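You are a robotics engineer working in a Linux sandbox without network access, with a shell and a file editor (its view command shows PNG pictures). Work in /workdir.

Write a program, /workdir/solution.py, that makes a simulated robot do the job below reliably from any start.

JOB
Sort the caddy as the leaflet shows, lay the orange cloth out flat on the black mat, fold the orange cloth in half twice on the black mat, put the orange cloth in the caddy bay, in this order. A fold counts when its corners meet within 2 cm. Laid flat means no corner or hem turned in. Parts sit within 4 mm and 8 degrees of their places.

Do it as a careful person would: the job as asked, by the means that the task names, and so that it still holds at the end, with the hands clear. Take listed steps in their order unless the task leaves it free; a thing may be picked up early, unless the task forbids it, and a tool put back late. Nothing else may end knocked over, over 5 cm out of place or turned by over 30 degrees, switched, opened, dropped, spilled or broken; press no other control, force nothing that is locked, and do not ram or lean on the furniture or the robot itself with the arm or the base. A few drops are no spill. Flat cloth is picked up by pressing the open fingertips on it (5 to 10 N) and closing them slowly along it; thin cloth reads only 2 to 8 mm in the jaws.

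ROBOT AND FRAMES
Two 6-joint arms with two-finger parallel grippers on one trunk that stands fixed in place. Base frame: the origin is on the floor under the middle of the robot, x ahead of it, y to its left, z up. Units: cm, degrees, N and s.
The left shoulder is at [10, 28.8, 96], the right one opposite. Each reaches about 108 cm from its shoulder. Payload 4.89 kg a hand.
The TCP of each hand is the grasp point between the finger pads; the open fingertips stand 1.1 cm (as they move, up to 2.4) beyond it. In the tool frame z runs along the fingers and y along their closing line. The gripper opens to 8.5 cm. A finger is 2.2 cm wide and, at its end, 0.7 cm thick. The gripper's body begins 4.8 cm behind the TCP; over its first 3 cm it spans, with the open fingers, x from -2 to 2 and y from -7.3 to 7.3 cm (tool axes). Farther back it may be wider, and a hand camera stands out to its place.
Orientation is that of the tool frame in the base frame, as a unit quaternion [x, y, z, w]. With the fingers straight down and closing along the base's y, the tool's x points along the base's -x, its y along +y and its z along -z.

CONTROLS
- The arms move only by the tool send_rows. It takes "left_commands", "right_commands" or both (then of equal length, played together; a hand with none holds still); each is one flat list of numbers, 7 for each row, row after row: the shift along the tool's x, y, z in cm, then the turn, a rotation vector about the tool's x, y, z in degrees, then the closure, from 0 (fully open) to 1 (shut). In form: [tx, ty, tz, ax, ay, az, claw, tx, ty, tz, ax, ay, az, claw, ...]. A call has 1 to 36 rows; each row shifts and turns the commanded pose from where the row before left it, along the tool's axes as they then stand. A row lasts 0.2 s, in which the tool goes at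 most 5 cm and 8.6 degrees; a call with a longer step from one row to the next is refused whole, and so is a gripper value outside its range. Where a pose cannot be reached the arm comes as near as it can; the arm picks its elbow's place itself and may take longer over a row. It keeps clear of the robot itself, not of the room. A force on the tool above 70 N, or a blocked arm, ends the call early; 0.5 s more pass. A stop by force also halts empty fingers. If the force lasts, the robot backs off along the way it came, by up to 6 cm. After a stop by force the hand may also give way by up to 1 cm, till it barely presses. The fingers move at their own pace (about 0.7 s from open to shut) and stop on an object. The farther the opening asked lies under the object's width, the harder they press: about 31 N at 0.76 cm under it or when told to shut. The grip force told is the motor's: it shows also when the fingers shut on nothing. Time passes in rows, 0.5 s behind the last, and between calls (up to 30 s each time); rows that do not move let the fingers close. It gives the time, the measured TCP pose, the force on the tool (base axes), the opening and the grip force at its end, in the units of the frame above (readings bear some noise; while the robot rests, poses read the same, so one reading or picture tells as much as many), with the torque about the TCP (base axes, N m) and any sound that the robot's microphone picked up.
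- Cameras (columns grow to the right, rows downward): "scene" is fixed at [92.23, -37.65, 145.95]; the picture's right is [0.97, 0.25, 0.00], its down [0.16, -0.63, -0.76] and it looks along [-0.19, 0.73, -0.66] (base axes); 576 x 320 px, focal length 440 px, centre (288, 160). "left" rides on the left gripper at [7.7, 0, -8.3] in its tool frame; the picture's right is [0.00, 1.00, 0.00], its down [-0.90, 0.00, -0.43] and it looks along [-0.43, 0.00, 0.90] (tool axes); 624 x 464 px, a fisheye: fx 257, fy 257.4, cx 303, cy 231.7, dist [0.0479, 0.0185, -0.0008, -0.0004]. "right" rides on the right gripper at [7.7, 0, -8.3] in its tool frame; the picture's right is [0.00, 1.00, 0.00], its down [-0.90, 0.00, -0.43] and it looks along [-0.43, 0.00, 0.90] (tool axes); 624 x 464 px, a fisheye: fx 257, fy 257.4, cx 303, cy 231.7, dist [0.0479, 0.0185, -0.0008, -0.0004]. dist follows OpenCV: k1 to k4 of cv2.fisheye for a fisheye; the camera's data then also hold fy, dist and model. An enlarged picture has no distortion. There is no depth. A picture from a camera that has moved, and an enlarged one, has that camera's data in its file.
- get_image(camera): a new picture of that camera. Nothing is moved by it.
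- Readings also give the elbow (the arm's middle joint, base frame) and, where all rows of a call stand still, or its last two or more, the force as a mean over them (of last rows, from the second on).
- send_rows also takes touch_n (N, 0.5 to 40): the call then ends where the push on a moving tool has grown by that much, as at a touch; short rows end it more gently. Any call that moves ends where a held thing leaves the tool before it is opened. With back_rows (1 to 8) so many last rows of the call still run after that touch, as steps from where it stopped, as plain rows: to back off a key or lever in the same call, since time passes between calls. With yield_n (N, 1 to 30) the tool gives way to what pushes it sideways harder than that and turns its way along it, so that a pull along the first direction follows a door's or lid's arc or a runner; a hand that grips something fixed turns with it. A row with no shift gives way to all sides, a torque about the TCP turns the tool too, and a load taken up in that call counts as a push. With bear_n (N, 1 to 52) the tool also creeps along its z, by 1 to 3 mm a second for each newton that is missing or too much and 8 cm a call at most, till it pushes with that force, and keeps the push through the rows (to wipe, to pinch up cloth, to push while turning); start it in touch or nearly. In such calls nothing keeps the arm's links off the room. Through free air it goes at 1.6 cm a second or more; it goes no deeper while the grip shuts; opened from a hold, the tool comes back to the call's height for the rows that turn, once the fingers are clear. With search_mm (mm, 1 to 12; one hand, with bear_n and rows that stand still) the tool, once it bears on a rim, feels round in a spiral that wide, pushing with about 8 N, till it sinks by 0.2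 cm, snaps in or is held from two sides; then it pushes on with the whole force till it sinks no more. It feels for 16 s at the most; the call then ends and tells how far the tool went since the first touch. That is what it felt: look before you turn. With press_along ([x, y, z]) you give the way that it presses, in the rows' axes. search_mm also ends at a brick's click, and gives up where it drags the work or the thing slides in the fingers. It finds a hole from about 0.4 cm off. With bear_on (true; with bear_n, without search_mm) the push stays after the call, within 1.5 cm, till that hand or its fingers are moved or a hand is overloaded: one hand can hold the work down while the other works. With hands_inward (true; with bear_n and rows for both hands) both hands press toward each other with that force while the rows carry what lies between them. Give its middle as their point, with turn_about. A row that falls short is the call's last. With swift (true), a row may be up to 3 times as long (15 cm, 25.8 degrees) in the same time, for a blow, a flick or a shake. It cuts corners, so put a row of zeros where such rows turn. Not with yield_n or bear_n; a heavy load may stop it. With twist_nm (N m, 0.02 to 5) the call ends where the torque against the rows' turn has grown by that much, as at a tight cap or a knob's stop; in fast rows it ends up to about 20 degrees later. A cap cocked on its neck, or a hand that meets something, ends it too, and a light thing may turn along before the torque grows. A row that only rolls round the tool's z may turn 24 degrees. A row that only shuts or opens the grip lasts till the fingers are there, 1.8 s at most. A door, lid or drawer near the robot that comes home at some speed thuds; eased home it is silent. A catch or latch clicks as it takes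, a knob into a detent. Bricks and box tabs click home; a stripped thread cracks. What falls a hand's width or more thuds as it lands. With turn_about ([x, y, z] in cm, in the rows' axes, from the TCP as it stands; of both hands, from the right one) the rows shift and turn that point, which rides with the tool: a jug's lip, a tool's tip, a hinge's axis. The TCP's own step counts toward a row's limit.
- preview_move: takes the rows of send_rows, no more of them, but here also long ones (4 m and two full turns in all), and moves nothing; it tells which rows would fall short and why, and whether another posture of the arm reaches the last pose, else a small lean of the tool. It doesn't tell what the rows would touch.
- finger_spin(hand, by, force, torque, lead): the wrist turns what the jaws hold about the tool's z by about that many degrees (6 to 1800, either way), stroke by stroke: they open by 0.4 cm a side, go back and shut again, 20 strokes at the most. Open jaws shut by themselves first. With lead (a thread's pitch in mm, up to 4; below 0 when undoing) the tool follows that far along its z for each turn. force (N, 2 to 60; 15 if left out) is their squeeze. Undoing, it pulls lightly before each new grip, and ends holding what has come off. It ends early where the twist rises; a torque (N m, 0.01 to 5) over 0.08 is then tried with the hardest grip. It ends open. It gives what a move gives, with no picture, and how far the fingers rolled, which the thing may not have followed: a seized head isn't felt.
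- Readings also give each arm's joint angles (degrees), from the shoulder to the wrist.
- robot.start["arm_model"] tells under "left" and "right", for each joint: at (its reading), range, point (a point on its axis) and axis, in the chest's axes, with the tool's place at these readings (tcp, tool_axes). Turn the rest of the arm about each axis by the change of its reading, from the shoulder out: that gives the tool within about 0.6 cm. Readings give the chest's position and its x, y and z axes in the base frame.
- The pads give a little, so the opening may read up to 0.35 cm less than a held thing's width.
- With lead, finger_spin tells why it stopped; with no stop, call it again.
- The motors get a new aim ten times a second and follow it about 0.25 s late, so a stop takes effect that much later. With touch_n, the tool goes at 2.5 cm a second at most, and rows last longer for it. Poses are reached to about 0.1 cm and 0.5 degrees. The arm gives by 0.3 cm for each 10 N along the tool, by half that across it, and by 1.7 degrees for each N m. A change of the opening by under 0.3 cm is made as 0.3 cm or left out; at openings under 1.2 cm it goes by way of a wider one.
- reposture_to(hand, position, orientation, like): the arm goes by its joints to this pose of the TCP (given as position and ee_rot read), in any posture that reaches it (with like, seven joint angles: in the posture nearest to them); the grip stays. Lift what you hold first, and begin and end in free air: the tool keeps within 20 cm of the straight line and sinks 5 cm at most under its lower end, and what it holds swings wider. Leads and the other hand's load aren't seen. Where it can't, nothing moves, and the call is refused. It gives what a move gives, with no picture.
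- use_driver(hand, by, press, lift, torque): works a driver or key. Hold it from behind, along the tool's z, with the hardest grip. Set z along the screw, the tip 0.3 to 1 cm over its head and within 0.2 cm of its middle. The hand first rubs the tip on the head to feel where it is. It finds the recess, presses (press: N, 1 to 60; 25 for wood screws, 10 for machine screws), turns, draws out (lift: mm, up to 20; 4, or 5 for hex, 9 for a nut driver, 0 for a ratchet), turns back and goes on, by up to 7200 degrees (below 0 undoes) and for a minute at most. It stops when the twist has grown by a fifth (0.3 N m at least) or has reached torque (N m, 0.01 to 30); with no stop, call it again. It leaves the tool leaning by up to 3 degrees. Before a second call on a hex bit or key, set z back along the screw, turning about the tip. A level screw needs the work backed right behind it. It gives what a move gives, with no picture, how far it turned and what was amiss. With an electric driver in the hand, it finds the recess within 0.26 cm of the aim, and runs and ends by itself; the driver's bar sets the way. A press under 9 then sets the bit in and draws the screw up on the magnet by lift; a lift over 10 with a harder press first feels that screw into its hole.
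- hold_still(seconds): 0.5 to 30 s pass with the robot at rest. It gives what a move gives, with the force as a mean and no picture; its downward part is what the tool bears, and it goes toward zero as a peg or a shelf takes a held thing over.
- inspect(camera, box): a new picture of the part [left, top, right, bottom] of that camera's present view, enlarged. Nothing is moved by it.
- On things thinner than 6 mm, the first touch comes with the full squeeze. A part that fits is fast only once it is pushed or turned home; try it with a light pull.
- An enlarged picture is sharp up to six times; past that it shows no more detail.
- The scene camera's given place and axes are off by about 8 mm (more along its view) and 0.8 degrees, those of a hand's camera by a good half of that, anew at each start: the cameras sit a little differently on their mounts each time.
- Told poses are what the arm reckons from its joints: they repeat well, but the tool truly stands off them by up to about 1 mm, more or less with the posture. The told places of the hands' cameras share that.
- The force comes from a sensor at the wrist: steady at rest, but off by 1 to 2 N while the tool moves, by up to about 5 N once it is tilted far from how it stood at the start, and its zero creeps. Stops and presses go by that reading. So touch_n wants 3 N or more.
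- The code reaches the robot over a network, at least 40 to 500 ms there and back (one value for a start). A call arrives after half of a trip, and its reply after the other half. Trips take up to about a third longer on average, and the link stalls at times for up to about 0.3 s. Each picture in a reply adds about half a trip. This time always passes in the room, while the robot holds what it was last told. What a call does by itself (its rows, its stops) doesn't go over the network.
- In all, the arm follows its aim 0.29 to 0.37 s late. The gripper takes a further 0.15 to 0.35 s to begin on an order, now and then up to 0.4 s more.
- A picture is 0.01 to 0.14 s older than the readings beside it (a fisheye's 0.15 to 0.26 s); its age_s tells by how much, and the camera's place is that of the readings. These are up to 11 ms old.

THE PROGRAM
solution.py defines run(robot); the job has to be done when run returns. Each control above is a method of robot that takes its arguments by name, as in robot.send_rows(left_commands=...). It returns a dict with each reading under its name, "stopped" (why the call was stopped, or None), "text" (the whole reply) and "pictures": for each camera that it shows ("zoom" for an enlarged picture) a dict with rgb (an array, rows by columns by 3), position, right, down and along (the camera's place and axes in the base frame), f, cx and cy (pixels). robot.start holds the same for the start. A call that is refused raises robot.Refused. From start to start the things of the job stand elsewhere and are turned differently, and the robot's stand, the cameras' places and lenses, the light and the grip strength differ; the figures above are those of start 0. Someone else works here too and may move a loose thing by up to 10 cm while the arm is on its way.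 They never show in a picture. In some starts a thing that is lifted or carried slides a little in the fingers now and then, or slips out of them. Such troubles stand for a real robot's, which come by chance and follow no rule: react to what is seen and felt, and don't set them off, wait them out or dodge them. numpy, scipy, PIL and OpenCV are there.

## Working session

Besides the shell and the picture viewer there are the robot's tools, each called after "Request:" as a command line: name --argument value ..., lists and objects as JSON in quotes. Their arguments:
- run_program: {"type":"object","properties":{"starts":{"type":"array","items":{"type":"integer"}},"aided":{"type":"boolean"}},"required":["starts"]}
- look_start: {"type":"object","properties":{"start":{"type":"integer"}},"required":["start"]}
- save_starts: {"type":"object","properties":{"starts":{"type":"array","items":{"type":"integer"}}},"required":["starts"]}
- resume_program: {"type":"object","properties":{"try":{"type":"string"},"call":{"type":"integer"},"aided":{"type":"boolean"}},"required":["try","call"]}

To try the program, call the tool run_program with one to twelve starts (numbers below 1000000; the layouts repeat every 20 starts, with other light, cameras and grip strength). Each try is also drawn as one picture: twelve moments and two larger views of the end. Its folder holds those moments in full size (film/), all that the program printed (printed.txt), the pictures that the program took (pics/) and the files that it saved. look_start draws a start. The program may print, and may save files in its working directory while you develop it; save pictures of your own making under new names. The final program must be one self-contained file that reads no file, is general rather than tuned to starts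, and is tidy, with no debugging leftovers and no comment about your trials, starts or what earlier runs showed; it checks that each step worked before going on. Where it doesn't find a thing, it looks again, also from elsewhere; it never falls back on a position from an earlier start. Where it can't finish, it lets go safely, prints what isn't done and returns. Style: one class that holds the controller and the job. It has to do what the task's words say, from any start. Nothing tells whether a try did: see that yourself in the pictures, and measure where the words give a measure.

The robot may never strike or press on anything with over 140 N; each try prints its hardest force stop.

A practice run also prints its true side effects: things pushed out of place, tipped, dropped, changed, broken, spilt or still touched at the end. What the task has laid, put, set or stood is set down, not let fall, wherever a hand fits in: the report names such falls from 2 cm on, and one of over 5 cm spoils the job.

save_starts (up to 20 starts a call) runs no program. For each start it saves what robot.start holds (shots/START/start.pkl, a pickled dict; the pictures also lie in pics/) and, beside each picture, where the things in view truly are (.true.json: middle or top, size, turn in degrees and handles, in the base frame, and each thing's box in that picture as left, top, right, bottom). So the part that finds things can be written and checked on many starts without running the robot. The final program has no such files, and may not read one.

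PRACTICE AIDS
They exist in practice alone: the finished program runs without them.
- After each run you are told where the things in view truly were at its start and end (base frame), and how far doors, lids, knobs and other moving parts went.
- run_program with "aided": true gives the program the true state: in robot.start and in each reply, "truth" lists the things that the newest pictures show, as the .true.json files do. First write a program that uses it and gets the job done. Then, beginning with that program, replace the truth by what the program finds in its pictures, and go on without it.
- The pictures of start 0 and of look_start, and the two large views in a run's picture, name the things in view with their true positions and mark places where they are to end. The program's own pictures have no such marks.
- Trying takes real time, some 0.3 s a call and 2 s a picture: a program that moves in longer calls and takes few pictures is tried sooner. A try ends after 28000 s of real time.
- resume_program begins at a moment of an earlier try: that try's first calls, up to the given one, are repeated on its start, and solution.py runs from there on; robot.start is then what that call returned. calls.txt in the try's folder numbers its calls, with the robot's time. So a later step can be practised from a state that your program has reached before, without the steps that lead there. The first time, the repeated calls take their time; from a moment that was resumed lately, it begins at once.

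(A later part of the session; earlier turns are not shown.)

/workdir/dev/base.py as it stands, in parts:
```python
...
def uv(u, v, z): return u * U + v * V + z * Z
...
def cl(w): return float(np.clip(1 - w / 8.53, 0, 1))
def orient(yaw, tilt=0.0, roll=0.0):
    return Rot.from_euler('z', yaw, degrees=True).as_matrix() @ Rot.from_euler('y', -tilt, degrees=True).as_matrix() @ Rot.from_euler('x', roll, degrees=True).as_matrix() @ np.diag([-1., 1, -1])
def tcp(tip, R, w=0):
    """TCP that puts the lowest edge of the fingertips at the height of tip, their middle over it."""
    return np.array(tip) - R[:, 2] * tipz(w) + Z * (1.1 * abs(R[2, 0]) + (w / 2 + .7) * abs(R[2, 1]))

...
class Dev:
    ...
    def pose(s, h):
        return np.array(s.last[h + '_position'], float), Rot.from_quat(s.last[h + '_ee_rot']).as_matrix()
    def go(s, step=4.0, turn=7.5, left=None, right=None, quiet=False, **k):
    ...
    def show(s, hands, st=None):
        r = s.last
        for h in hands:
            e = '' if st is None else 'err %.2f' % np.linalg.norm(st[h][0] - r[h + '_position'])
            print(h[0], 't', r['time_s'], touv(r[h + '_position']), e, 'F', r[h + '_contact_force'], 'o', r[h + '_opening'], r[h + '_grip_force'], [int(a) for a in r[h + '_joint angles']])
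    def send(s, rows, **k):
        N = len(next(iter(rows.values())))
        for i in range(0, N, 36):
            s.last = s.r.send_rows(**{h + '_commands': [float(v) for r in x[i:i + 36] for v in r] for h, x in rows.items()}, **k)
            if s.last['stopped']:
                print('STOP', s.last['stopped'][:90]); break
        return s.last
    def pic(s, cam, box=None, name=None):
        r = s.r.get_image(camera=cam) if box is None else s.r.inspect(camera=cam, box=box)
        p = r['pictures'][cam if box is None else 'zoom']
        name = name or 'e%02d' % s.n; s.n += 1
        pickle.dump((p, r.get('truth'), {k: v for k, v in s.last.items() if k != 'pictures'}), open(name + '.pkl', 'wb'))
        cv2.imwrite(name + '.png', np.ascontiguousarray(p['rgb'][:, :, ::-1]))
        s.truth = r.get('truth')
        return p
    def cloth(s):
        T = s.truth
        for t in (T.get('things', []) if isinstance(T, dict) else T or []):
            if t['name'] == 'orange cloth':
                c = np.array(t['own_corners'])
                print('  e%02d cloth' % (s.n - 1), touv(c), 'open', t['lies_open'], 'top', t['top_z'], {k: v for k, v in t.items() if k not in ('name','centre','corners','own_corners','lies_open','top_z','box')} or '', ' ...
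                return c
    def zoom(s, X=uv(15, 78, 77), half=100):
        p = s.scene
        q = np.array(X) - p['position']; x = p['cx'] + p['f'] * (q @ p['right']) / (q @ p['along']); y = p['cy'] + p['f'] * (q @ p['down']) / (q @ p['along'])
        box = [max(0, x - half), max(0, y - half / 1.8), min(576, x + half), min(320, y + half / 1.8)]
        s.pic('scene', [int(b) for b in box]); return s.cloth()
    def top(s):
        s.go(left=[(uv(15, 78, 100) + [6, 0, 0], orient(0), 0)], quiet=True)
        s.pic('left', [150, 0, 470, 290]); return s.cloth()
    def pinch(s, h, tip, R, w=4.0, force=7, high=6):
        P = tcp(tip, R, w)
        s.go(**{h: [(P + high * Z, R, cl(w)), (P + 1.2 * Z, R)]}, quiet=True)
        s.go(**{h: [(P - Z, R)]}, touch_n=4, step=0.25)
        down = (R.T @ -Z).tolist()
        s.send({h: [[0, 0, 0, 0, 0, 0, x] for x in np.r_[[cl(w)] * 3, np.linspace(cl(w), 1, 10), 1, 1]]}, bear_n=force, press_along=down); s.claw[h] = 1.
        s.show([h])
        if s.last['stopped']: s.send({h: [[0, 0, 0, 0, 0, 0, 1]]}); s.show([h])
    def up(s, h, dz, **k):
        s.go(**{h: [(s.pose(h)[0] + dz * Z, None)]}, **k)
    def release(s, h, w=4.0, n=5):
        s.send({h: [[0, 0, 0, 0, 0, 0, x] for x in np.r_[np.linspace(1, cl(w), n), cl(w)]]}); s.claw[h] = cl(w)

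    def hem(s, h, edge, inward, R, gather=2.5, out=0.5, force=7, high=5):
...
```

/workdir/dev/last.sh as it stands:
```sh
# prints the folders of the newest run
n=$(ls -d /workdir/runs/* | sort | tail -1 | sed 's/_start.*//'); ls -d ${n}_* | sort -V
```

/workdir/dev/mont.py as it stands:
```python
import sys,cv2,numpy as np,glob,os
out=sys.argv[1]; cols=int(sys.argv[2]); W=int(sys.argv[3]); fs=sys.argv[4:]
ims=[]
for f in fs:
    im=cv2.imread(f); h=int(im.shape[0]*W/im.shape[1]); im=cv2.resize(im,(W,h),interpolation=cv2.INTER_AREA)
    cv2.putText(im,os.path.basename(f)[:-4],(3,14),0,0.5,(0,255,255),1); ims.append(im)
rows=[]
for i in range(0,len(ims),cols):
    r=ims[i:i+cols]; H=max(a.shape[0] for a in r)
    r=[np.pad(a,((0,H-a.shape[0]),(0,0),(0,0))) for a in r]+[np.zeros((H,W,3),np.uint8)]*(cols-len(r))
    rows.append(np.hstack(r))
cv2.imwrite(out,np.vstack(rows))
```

View /workdir/v/m.png

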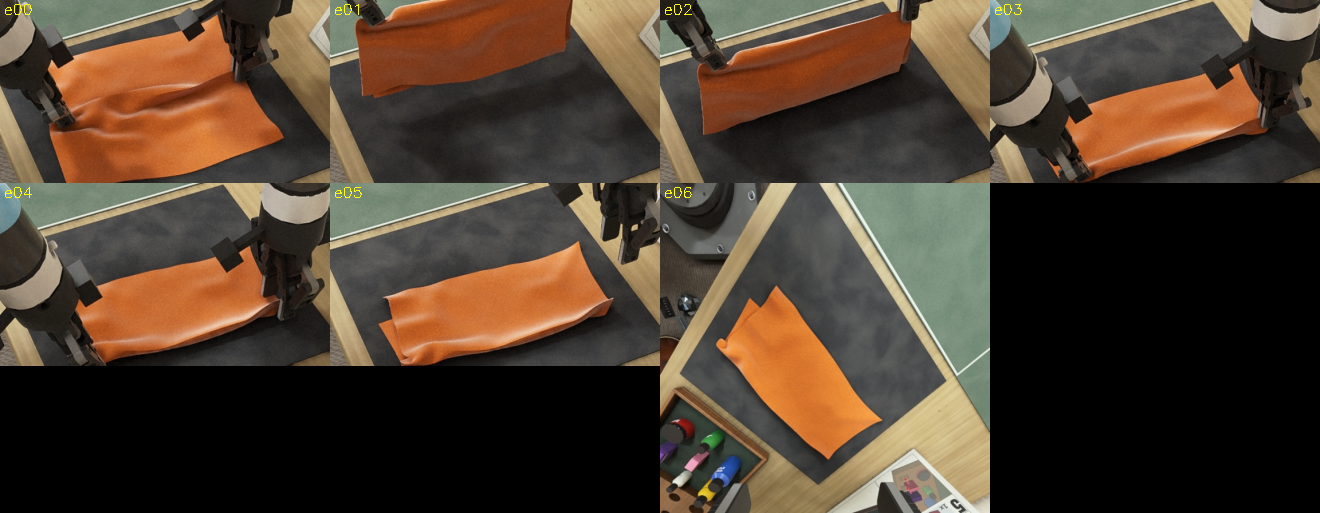

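```bash
cd /workdir; cat dev/base.py > solution.py; cat >> solution.py <<'EOF'

def run(robot):
    d = Dev(robot)
    R=orient(0)
    for P,D,F in ((uv(13.5,68,74.5),uv(2.5,-1.8,0),3),(uv(14.5,90.5,74.5),uv(2,-1.8,0),6)):
        Q=tcp(P,R)-.7*0*Z
        d.go(left=[(Q+6*Z,R,1),(Q+1.2*Z,R)],quiet=True)
        d.go(left=[(Q-Z,R)],touch_n=3,step=.25)
        t=(R.T@D/6).tolist()
        d.send({'left':[[0,0,0,0,0,0,1]]*2+[t+[0,0,0,1]]*6},bear_n=F); d.show(['left'])
        d.up('left',8); c=d.zoom(half=80)
    m=c.mean(0); m[2]=74.6
    R=orient(-45)
    d.pinch('left',m+U*3,R,5.5)
    d.zoom(half=80)
    p=m+U*3
    d.go(left=[(tcp(p+13*Z,R),R),(tcp(p+14*Z-3*V,R),R)],step=1.5)
    d.zoom(half=80)
    d.go(left=[(tcp(p+10.5*Z-3*V,R),R),(tcp(p+8*Z+2*V,R),R),(tcp(p+2*Z+9*V,R),R),(tcp(p+0.6*Z+13*V,R),R)],step=1.5)
    d.zoom(half=80)
    d.release('left',4,3); d.up('left',10)
    d.zoom(half=80)
    d.top()
EOF
```

```text
(no output)
```

Request:
resume_program --try "012_start1" --call 57 --aided true

```text
start 1: the program ran to its end; ended at 167 s after 24 calls; force stops 0; side effects: none; picture: runs/013_start1/film.png
truly, at the start (base frame, cm): blue guitar polish bottle middle [83.8, 27.0, 79.1], turned -45.0 degrees; yellow fretboard oil bottle middle [88.5, 22.3, 78.6], turned -45.0 degrees; green string cleaner bottle middle [77.4, 25.2, 78.1], turned -45.0 degrees; white nut lubricant bottle middle [86.8, 15.9, 77.6], turned -45.0 degrees; red wax pot middle [75.7, 18.9, 76.5], turned -45.0 degrees; purple coarse fret eraser middle [80.4, 14.2, 76.7], turned -45.0 degrees; pink fine fret eraser middle [82.1, 20.6, 76.7], turned -45.0 degrees; orange cloth middle [96.6, 35.7, 75.6], its own corners [[96.6, 45.8, 74.1], [87.1, 35.0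, 74.1], [99.2, 26.5, 74.1], [108.1, 36.4, 74.2]], 32% lying open; black mat top [66.5, 44.6, 74.2], turned -45.0 degrees; caddy bay top [82.1, 20.6, 74.7], turned -45.0 degrees; blue t-shirt middle [32.9, 81.8, 77.1], its own corners (two of the hem, then the upper outer ends) [[25.4, 80.7, 74.4], [29.5, 80.1, 74.4], [39.2, 78.3, 74.3], [22.3, 84.5, 74.3]], the middle of its top edge [43.8, 88.8, 75.6], 18% lying open
truly, at the end (base frame, cm): blue guitar polish bottle middle [83.8, 27.0, 79.1], turned -45.0 degrees; yellow fretboard oil bottle middle [88.5, 22.3, 78.6], turned -45.0 degrees; green string cleaner bottle middle [77.4, 25.2, 78.1], turned -45.0 degrees; white nut lubricant bottle middle [86.8, 15.9, 77.6], turned -45.0 degrees; red wax pot middle [75.7, 18.9, 76.5], turned -45.0 degrees; purple coarse fret eraser middle [80.4, 14.2, 76.7], turned -45.0 degrees; pink fine fret eraser middle [82.1, 20.6, 76.7], turned -45.0 degrees; orange cloth middle [71.0, 45.0, 75.8], its own corners [[68.5, 50.7, 74.3], [65.0, 46.3, 74.4], [57.4, 37.2, 74.6], [78.2, 49.3, 74.8]], 26% lying open; black mat top [66.5, 44.6, 74.2], turned -45.0 degrees; caddy bay top [82.1, 20.6, 74.7], turned -45.0 degrees; leaflet middle [102.5, 57.9, 87.3], turned -44.0 degrees; care kit caddy middle [86.3, 16.3, 75.3], turned -45.0 degrees
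```

```bash
cd /workdir; r=$(sh dev/last.sh); grep -E "cloth|\]  F|left the" $r/log.txt | cut -c1-130; python3 dev/mont.py v/m.png 4 330 $r/e0[0-8].png; tail -1 $r/calls.txt
```

```text
l t 133.7 [16.0, 66.2, 76.8]  F [-0.5, 1.0, 2.6] o 0.0 18.5 [-7, 27, 0, 119, 146, 89, -7]
  e00 cloth [[10.7, 91.1, 74.9], [12.9, 63.6, 74.5], [17.3, 62.0, 74.4], [13.3, 89.5, 74.4]] open 0.52 top 76.6  wall 26
l t 142.0 [16.5, 88.8, 76.8]  F [0.4, 1.7, 5.7] o 0.0 18.9 [-18, 42, 0, 89, 132, 90, -18]
  e01 cloth [[12.1, 91.0, 75.1], [12.9, 63.5, 74.5], [17.1, 61.8, 74.4], [14.5, 89.0, 74.4]] open 0.51 top 76.6  wall 53
l t 152.6 [17.2, 76.3, 76.8]  F [0.6, 0.1, 8.3] o 1.16 31.5 [-12, 34, 0, 106, 140, 90, -58]
  e02 cloth [[10.7, 88.2, 75.1], [12.2, 66.0, 74.5], [15.6, 64.0, 74.4], [13.3, 86.7, 74.4]] open 0.45 top 77.4  wall 85
  e03 cloth [[12.2, 76.7, 76.2], [12.0, 73.4, 78.9], [15.1, 63.3, 74.3], [18.6, 86.5, 74.7]] open 0.24 top 90.8  wall 102
  e04 cloth [[12.4, 84.1, 74.3], [13.3, 79.2, 74.4], [13.9, 67.7, 74.9], [20.4, 90.1, 74.5]] open 0.24 top 79.3  wall 122
  e05 cloth [[12.6, 84.3, 74.3], [13.2, 78.7, 74.4], [14.3, 66.9, 74.6], [20.4, 90.2, 74.8]] open 0.26 top 79.3  wall 139
  e06 cloth [[12.6, 84.3, 74.3], [13.2, 78.7, 74.4], [14.3, 66.9, 74.6], [20.4, 90.2, 74.8]] open 0.26 top 79.3  wall 143
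81 166.5 s inspect
```

View /workdir/v/m.png

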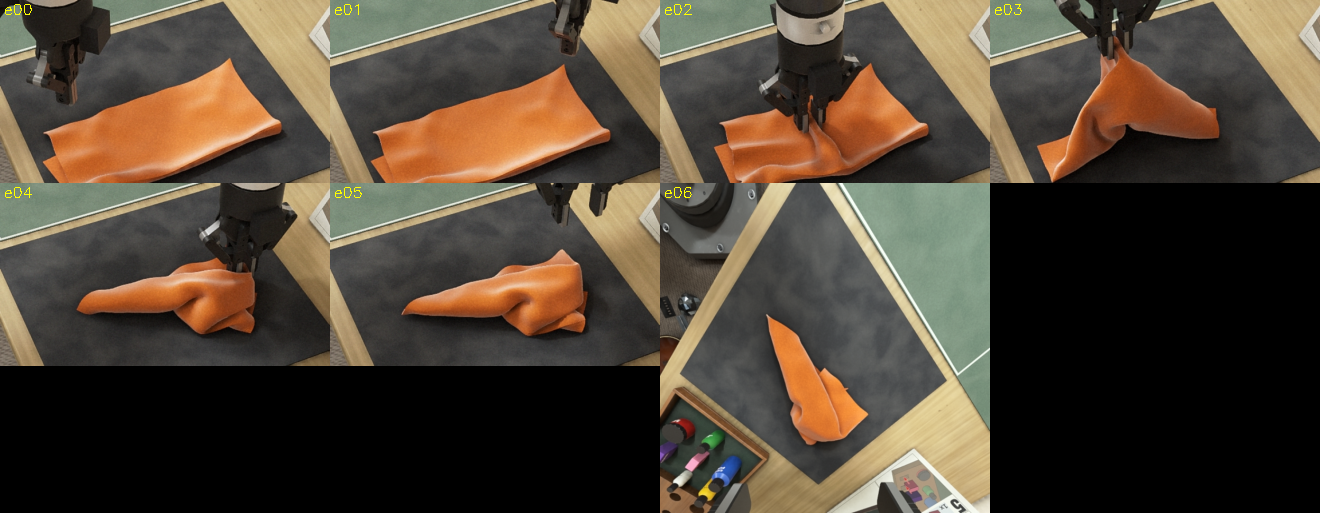

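```bash
cd /workdir; cat dev/base.py > solution.py; cat >> solution.py <<'EOF'

def run(robot):
    d = Dev(robot)
    X=np.array([1.,0,0]); Y=np.array([0,1.,0]); g=2.8
    RR=orient(88,22); RL=orient(-3)
    d.go(left=[(uv(3,91,90),RL)],right=[(uv(5,60,92),RR)])
    A=uv(-0.7,66.3,74.4); B=uv(0.3,93.5,74.4); D=uv(25.8,64.1,75); C=uv(27.5,91.6,75)
    d.hem('right',A,X,RR,g,0.6)
    d.pic('right',[220,150,390,320])
    d.hem('left',B,-Y,RL,g,0.6)
    d.pic('left',[220,150,390,320]); d.cloth()
    L=[];Rr=[]
    for a in np.linspace(0,1,11)[1:]:
        s=(1-np.cos(a*np.pi))/2; z=13*np.sin(a*np.pi)*Z; k=min(1,a*1.25)
        Q=orient(-3+90*k,0,35*k); Q2=orient(88-90*k,22-12*k,35*k)
        L.append((tcp((B-g*Y)*(1-s)+s*(C-(g-1)*X)+z,Q),Q)); Rr.append((tcp((A+g*X)*(1-s)+s*(D+(g-1)*Y)+z,Q2),Q2))
    d.go(left=L[:5],right=Rr[:5],step=1.5)
    d.zoom(half=80)
    d.go(left=L[5:],right=Rr[5:],step=1.5)
    d.zoom(half=80); d.pic('right',[220,150,390,320]);d.pic('left',[220,150,390,320])
    w=2.0
    d.send({h:[[0,w/2/2,0,0,0,0,x] for x in np.linspace(1,cl(w),3)[1:]]+[[0,0,0,0,0,0,cl(w)]] for h in ('left','right')}); d.claw={'left':cl(w),'right':cl(w)}
    d.zoom(half=80)
    d.go(step=1.,left=[(d.pose('left')[0]+4*U,None),(d.pose('left')[0]+4*U+10*Z,None)],right=[(d.pose('right')[0]+4*U,None),(d.pose('right')[0]+4*U+10*Z,None)])
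    d.go(right=[(uv(25,45,98),orient(45,20))])
    d.zoom(half=80)
    d.top()
EOF
```

```text
(no output)
```

Request:
resume_program --try "008_start1" --call 35 --aided true

```text
start 1: the program ran to its end; ended at 114 s after 23 calls; force stops 0; side effects: none; picture: runs/014_start1/film.png
truly, at the start (base frame, cm): blue guitar polish bottle middle [83.8, 27.0, 79.1], turned -45.0 degrees; yellow fretboard oil bottle middle [88.5, 22.3, 78.6], turned -45.0 degrees; green string cleaner bottle middle [77.4, 25.2, 78.1], turned -45.0 degrees; white nut lubricant bottle middle [86.8, 15.9, 77.6], turned -45.0 degrees; red wax pot middle [75.7, 18.9, 76.5], turned -45.0 degrees; purple coarse fret eraser middle [80.4, 14.2, 76.7], turned -45.0 degrees; pink fine fret eraser middle [82.1, 20.6, 76.7], turned -45.0 degrees; orange cloth middle [96.6, 35.7, 75.6], its own corners [[96.6, 45.8, 74.1], [87.1, 35.0, 74.1], [99.2, 26.5, 74.1], [108.1, 36.4, 74.2]], 32% lying open; black mat top [66.5, 44.6, 74.2], turned -45.0 degrees; caddy bay top [82.1, 20.6, 74.7], turned -45.0 degrees; blue t-shirt middle [32.9, 81.8, 77.1], its own corners (two of the hem, then the upper outer ends) [[25.4, 80.7, 74.4], [29.5, 80.1, 74.4], [39.2, 78.3, 74.3], [22.3, 84.5, 74.3]], the middle of its top edge [43.8, 88.8, 75.6], 18% lying open
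truly, at the end (base frame, cm): blue guitar polish bottle middle [83.8, 27.0, 79.1], turned -45.0 degrees; yellow fretboard oil bottle middle [88.5, 22.3, 78.6], turned -45.0 degrees; green string cleaner bottle middle [77.4, 25.2, 78.1], turned -45.0 degrees; white nut lubricant bottle middle [86.8, 15.9, 77.6], turned -45.0 degrees; red wax pot middle [75.7, 18.9, 76.5], turned -45.0 degrees; purple coarse fret eraser middle [80.4, 14.2, 76.7], turned -45.0 degrees; pink fine fret eraser middle [82.1, 20.6, 76.7], turned -45.0 degrees; orange cloth middle [64.8, 39.7, 75.0], its own corners [[65.9, 54.2, 74.3], [64.3, 29.6, 75.4], [66.1, 23.8, 74.3], [79.4, 48.1, 74.3]], 61% lying open; black mat top [66.5, 44.6, 74.2], turned -45.0 degrees; caddy bay top [82.1, 20.6, 74.7], turned -45.0 degrees; leaflet middle [102.5, 57.9, 87.3], turned -44.0 degrees; care kit caddy middle [86.3, 16.3, 75.3], turned -45.0 degrees
```

```bash
cd /workdir; r=$(sh dev/last.sh); grep -E "cloth|\]  F|left the" $r/log.txt | cut -c1-130; python3 dev/mont.py v/m.png 4 330 $r/e0[0-24-8].png; tail -1 $r/calls.txt
```

```text
r t 89.9 [1.8, 67.6, 76.9]  F [-4.3, -1.1, 6.6] o 0.2 33.0 [53, 77, 0, 25, 121, 77, -33]
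l t 97.9 [2.1, 91.6, 76.7]  F [0.0, 1.9, 5.3] o 0.0 26.3 [-31, 37, 0, 99, 137, 90, -34]
  e01 cloth [[2.1, 91.6, 74.3], [0.8, 68.6, 74.4], [25.6, 64.3, 74.3], [27.5, 91.7, 74.4]] open 0.99 top 75.7  wall 50
  e02 cloth [[-2.8, 82.2, 75.4], [12.7, 67.3, 87.9], [28.4, 63.5, 74.3], [22.9, 90.5, 74.3]] open 0.74 top 89.2  wall 68
  e03 cloth [[8.3, 84.9, 74.3], [22.3, 66.2, 82.9], [29.9, 63.6, 74.3], [22.1, 90.2, 74.3]] open 0.61 top 84.1  wall 81
  e06 cloth [[8.3, 84.9, 74.3], [24.5, 66.4, 75.4], [29.9, 63.6, 74.3], [22.1, 90.2, 74.3]] open 0.61 top 78.2  wall 91
  e07 cloth [[8.3, 84.9, 74.3], [24.5, 66.4, 75.4], [29.9, 63.6, 74.3], [22.1, 90.2, 74.3]] open 0.61 top 78.2  wall 96
  e08 cloth [[8.3, 84.9, 74.3], [24.5, 66.4, 75.4], [29.9, 63.6, 74.3], [22.1, 90.2, 74.3]] open 0.61 top 78.2  wall 100
58 113.7 s inspect
```

View /workdir/v/m.png

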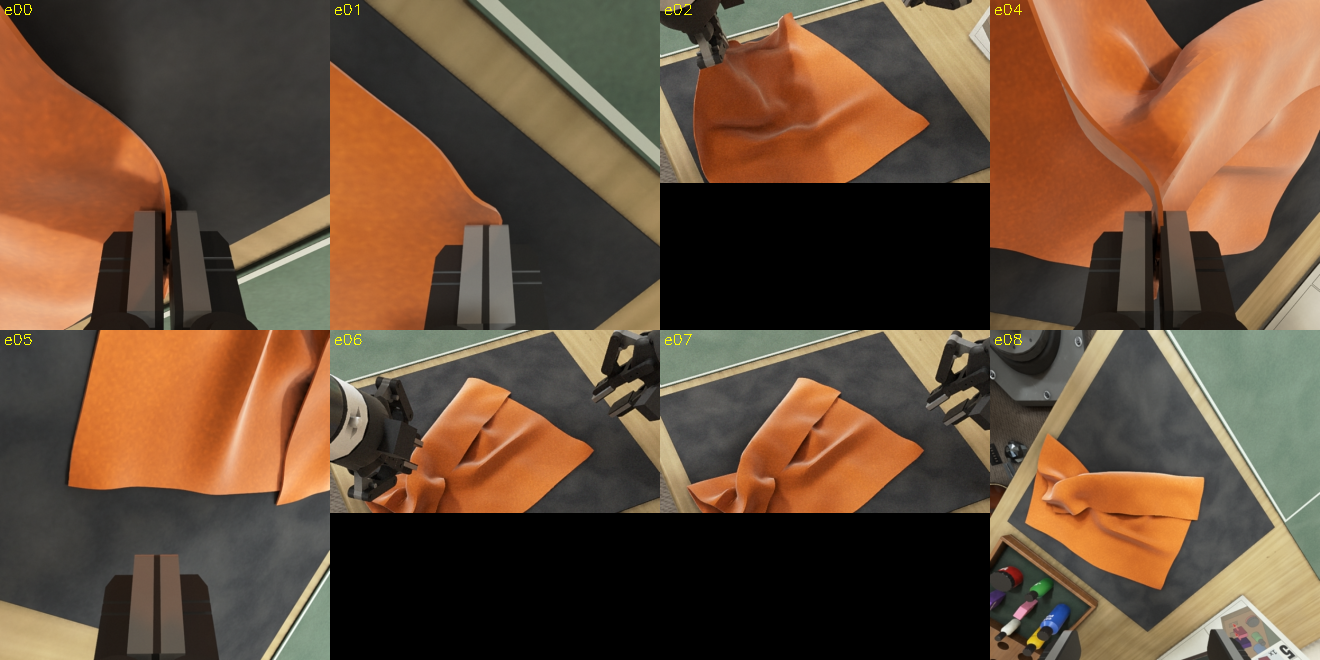

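```bash
cd /workdir; cat >> dev/base.py <<'EOF'
    def pinch2(s, grips, w=4.5, force=7, high=5):
        P = {h: tcp(t, R, w) for h, (t, R) in grips.items()}
        s.go(**{h: [(P[h] + high * Z, R, cl(w)), (P[h] + 1.2 * Z, R)] for h, (t, R) in grips.items()}, quiet=True)
        for h, (t, R) in grips.items():
            s.go(**{h: [(P[h] - Z, R)]}, touch_n=3, step=0.25, quiet=True)
        s.send({h: [[0, 0, 0, 0, 0, 0, cl(w)]] * 4 for h in grips}, bear_n=force)
        ws = list(np.linspace(w, 1.6, int(round((w - 1.6) / .7)) + 1)[1:]) + [0, 0]
        s.send({h: [[0, 0, 0, 0, 0, 0, cl(x)] for x in ws] for h in grips}, bear_n=force)
        for h in grips: s.claw[h] = 1.
        s.show(grips)
        if s.last['stopped']: s.send({h: [[0, 0, 0, 0, 0, 0, 1]] for h in grips}); s.show(grips)
    def open(s, hands, w):
        s.send({h: [[0, 0, 0, 0, 0, 0, cl(w)]] for h in hands})
        for h in hands: s.claw[h] = cl(w)
def unit(a): a = np.array(a, float); a[2] = 0; return a / np.linalg.norm(a)
def head(a): return np.degrees(np.arctan2(a[1], a[0]))
EOF
cat dev/base.py > solution.py; cat >> solution.py <<'EOF'

def run(robot):
    d = Dev(robot)
    A=uv(-0.7,66.3,74.4); B=uv(0.3,93.5,74.4); D=uv(25.8,64.1,74.4); C=uv(27.5,91.6,74.4)
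    en=unit(D-A); ef=unit(C-B); mn=(A+D)/2; mf=(B+C)/2; ax=unit(mf-mn)
    RR=orient(head(en)+90,20); RL=orient(head(ef)+90)
    d.go(left=[(uv(13,91,90),RL)],right=[(uv(13,60,92),RR)])
    pn=mn+1.7*ax; pf=mf-1.7*ax
    d.pinch2({'right':(pn,RR),'left':(pf,RL)})
    d.zoom(half=80)
    def both(*w,step=1.5):
        d.go(left=[(tcp(pf+u*U+z*Z+.2*ax,RL),RL) for u,z in w],right=[(tcp(pn+u*U+z*Z-.2*ax,RR),RR) for u,z in w],step=step)
    both((0,13),(-8,14))
    d.zoom(half=80)
    both((-7,11),(-2,8),(5,2.5),(10,0.4))
    d.zoom(half=80)
    d.open(['left','right'],3)
    d.go(step=1.5,left=[(d.pose('left')[0]+10*Z,None)],right=[(d.pose('right')[0]+10*Z,None)])
    d.go(right=[(uv(25,45,98),RR)])
    c=d.zoom(half=80)
    e=unit(c[0]+c[3]-c[1]-c[2]); n=np.cross(e,Z)
    p=c.mean(0)+9.3*n; p[2]=75
    R=orient(head(n))
    d.pinch2({'left':(p,R)},6)
    d.zoom(half=80)
    d.go(left=[(tcp(p+14*Z,R),R),(tcp(p+15*Z-5*e,R),R)],step=1.5)
    d.zoom(half=80)
    d.go(left=[(tcp(p+10*Z-5*e,R),R),(tcp(p+8*Z+0*e,R),R),(tcp(p+2*Z+7*e,R),R),(tcp(p+0.3*Z+12*e,R),R)],step=1.5)
    d.open(['left'],4); d.up('left',10)
    d.zoom(half=80)
    d.top()
EOF
```

```text
(no output)
```

Request:
resume_program --try "008_start1" --call 35 --aided true

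```text
start 1: the program ran to its end; ended at 145 s after 29 calls; force stops 0; side effects: none; picture: runs/015_start1/film.png
truly, at the start (base frame, cm): blue guitar polish bottle middle [83.8, 27.0, 79.1], turned -45.0 degrees; yellow fretboard oil bottle middle [88.5, 22.3, 78.6], turned -45.0 degrees; green string cleaner bottle middle [77.4, 25.2, 78.1], turned -45.0 degrees; white nut lubricant bottle middle [86.8, 15.9, 77.6], turned -45.0 degrees; red wax pot middle [75.7, 18.9, 76.5], turned -45.0 degrees; purple coarse fret eraser middle [80.4, 14.2, 76.7], turned -45.0 degrees; pink fine fret eraser middle [82.1, 20.6, 76.7], turned -45.0 degrees; orange cloth middle [96.6, 35.7, 75.6], its own corners [[96.6, 45.8, 74.1], [87.1, 35.0, 74.1], [99.2, 26.5, 74.1], [108.1, 36.4, 74.2]], 32% lying open; black mat top [66.5, 44.6, 74.2], turned -45.0 degrees; caddy bay top [82.1, 20.6, 74.7], turned -45.0 degrees; blue t-shirt middle [32.9, 81.8, 77.1], its own corners (two of the hem, then the upper outer ends) [[25.4, 80.7, 74.4], [29.5, 80.1, 74.4], [39.2, 78.3, 74.3], [22.3, 84.5, 74.3]], the middle of its top edge [43.8, 88.8, 75.6], 18% lying open
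truly, at the end (base frame, cm): blue guitar polish bottle middle [83.8, 27.0, 79.1], turned -45.0 degrees; yellow fretboard oil bottle middle [88.5, 22.3, 78.6], turned -45.0 degrees; green string cleaner bottle middle [77.4, 25.2, 78.1], turned -45.0 degrees; white nut lubricant bottle middle [86.8, 15.9, 77.6], turned -45.0 degrees; red wax pot middle [75.7, 18.9, 76.5], turned -45.0 degrees; purple coarse fret eraser middle [80.4, 14.2, 76.7], turned -45.0 degrees; pink fine fret eraser middle [82.1, 20.6, 76.7], turned -45.0 degrees; orange cloth middle [74.2, 47.5, 75.0], its own corners [[65.8, 50.5, 74.3], [65.5, 46.6, 74.3], [65.0, 47.7, 74.3], [69.2, 46.3, 75.5]], 29% lying open; black mat top [66.5, 44.6, 74.2], turned -45.0 degrees; caddy bay top [82.1, 20.6, 74.7], turned -45.0 degrees; leaflet middle [102.5, 57.9, 87.3], turned -44.0 degrees; care kit caddy middle [86.3, 16.3, 75.3], turned -45.0 degrees
```

```bash
cd /workdir; r=$(sh dev/last.sh); grep -E "cloth|\]  F|left the" $r/log.txt | cut -c1-130; python3 dev/mont.py v/m.png 4 330 $r/e0[0-8].png; tail -1 $r/calls.txt
```

```text
r t 102.2 [12.5, 66.3, 76.9]  F [-2.1, -0.2, 6.7] o 0.24 32.7 [50, 68, 0, 43, 132, 93, 9]
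l t 102.2 [13.8, 90.9, 76.7]  F [-1.4, 0.3, 6.0] o 0.28 12.4 [-21, 42, 0, 89, 132, 90, 19]
  e00 cloth [[2.1, 93.9, 74.8], [0.8, 66.0, 74.5], [23.8, 64.3, 74.3], [25.2, 92.1, 74.3]] open 0.88 top 76.1  wall 87
  e01 cloth [[4.6, 92.8, 75.8], [5.0, 65.3, 76.6], [5.7, 65.2, 75.8], [6.6, 92.5, 76.7]] open 0.09 top 89.6  wall 109
  e02 cloth [[11.8, 93.6, 75.1], [10.6, 65.6, 74.6], [10.8, 65.8, 74.5], [12.8, 93.1, 74.4]] open 0.47 top 76.6  wall 131
  e03 cloth [[11.7, 93.5, 75.1], [10.6, 65.6, 74.6], [10.8, 65.8, 74.5], [12.7, 93.1, 74.4]] open 0.52 top 75.8  wall 147
l t 131.8 [20.8, 79.1, 76.8]  F [0.5, 1.0, 6.3] o 0.68 2.4 [-11, 38, 0, 98, 136, 89, -59]
  e04 cloth [[11.6, 90.7, 75.1], [11.7, 67.2, 74.6], [11.6, 67.2, 74.4], [12.7, 90.4, 74.3]] open 0.4 top 78.8  wall 207
  e05 cloth [[12.4, 75.1, 78.2], [15.1, 72.5, 76.8], [14.8, 73.5, 76.5], [15.8, 76.2, 76.7]] open 0.13 top 91.7  wall 227
  e06 cloth [[10.8, 82.2, 74.3], [13.4, 79.3, 74.3], [12.2, 79.7, 74.3], [16.2, 81.7, 75.5]] open 0.29 top 76.4  wall 258
  e07 cloth [[10.8, 82.2, 74.3], [13.4, 79.3, 74.3], [12.2, 79.7, 74.3], [16.2, 81.7, 75.5]] open 0.29 top 76.4  wall 262
64 145.2 s inspect
```

View /workdir/v/m.png

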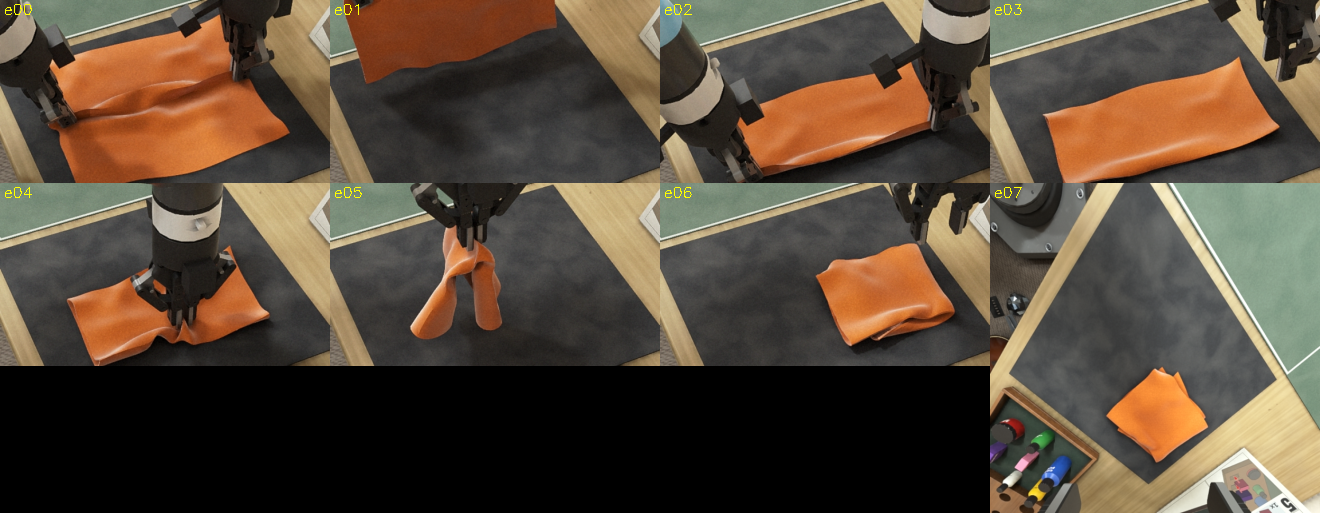

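```bash
cd /workdir; grep inspect runs/015_start1/calls.txt | tail -8 | head -4; cat dev/base.py > solution.py; cat >> solution.py <<'EOF'

def run(robot):
    d = Dev(robot)
    c=d.zoom(half=80)
    e=unit(c[0]+c[3]-c[1]-c[2]); n=np.cross(e,Z)
    p=c.mean(0)+6.6*n; p[2]=74.6
    R=orient(head(n)); Q=tcp(p,R,8.5)
    d.go(left=[(Q+6*Z,R,0),(Q+1.5*Z,R)],quiet=True)
    d.go(left=[(Q-Z,R)],touch_n=3,step=.25)
    d.send({'left':[[0,0,0,0,0,0,0]]*3},bear_n=5)
    T=uv(15.5,71,d.pose('left')[0][2]); R2=orient(-135)
    d.go(left=[(T,R2)],turn=4,bear_n=5)
    d.up('left',10)
    c=d.zoom(half=80)
    e=unit(c[0]+c[3]-c[1]-c[2]); n=np.cross(e,Z)
    m=c.mean(0); m[2]=74.7
    pl=m+2*n; pr=m+11.5*n
    RL=orient(head(n),10); RR=orient(head(-n),22)
    d.go(left=[(pl+14*Z,RL)],right=[(pr+14*Z-8*V,RR)])
    d.pinch2({'right':(pr,RR),'left':(pl,RL)},5.5)
    d.zoom(half=80)
    def both(*w,step=1.5):
        d.go(left=[(tcp(pl+u*e+z*Z,RL),RL) for u,z in w],right=[(tcp(pr+u*e+z*Z,RR),RR) for u,z in w],step=step)
    both((0,13),(-8,14))
    d.zoom(half=80)
    both((-7,11),(-2,8),(5,2.5),(10,0.4))
    d.zoom(half=80)
    d.open(['left','right'],3.5)
    d.go(step=1.5,left=[(d.pose('left')[0]+10*Z,None)],right=[(d.pose('right')[0]+10*Z,None)])
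    d.go(right=[(uv(25,45,98),RR)])
    c=d.zoom(half=80)
    d.top()
    p=c.mean(0)+6.3*e+6.3*n; p[2]=75
    R=orient(45)
    d.pinch2({'left':(p,R)},7)
    d.zoom(half=80)
    d.go(left=[(tcp(p+10*Z,R),R)],step=1.5)
    d.zoom(half=80)
    q=uv(14,82,74.6)
    d.go(left=[(tcp(q+10*Z,R),R),(tcp(q+1.2*Z,R),R)],step=1.5)
    d.go(left=[(tcp(q-Z,R),R)],touch_n=3,step=.25)
    d.send({'left':[[0,0,0,0,0,0,cl(x)] for x in (2.5,4,5.5,7)]},bear_n=3); d.claw['left']=cl(7)
    d.up('left',10)
    d.zoom(half=80)
    d.top()
EOF
```

```text
43 102.3 s inspect
45 106.1 s inspect
47 110.2 s inspect
51 115.8 s inspect
```

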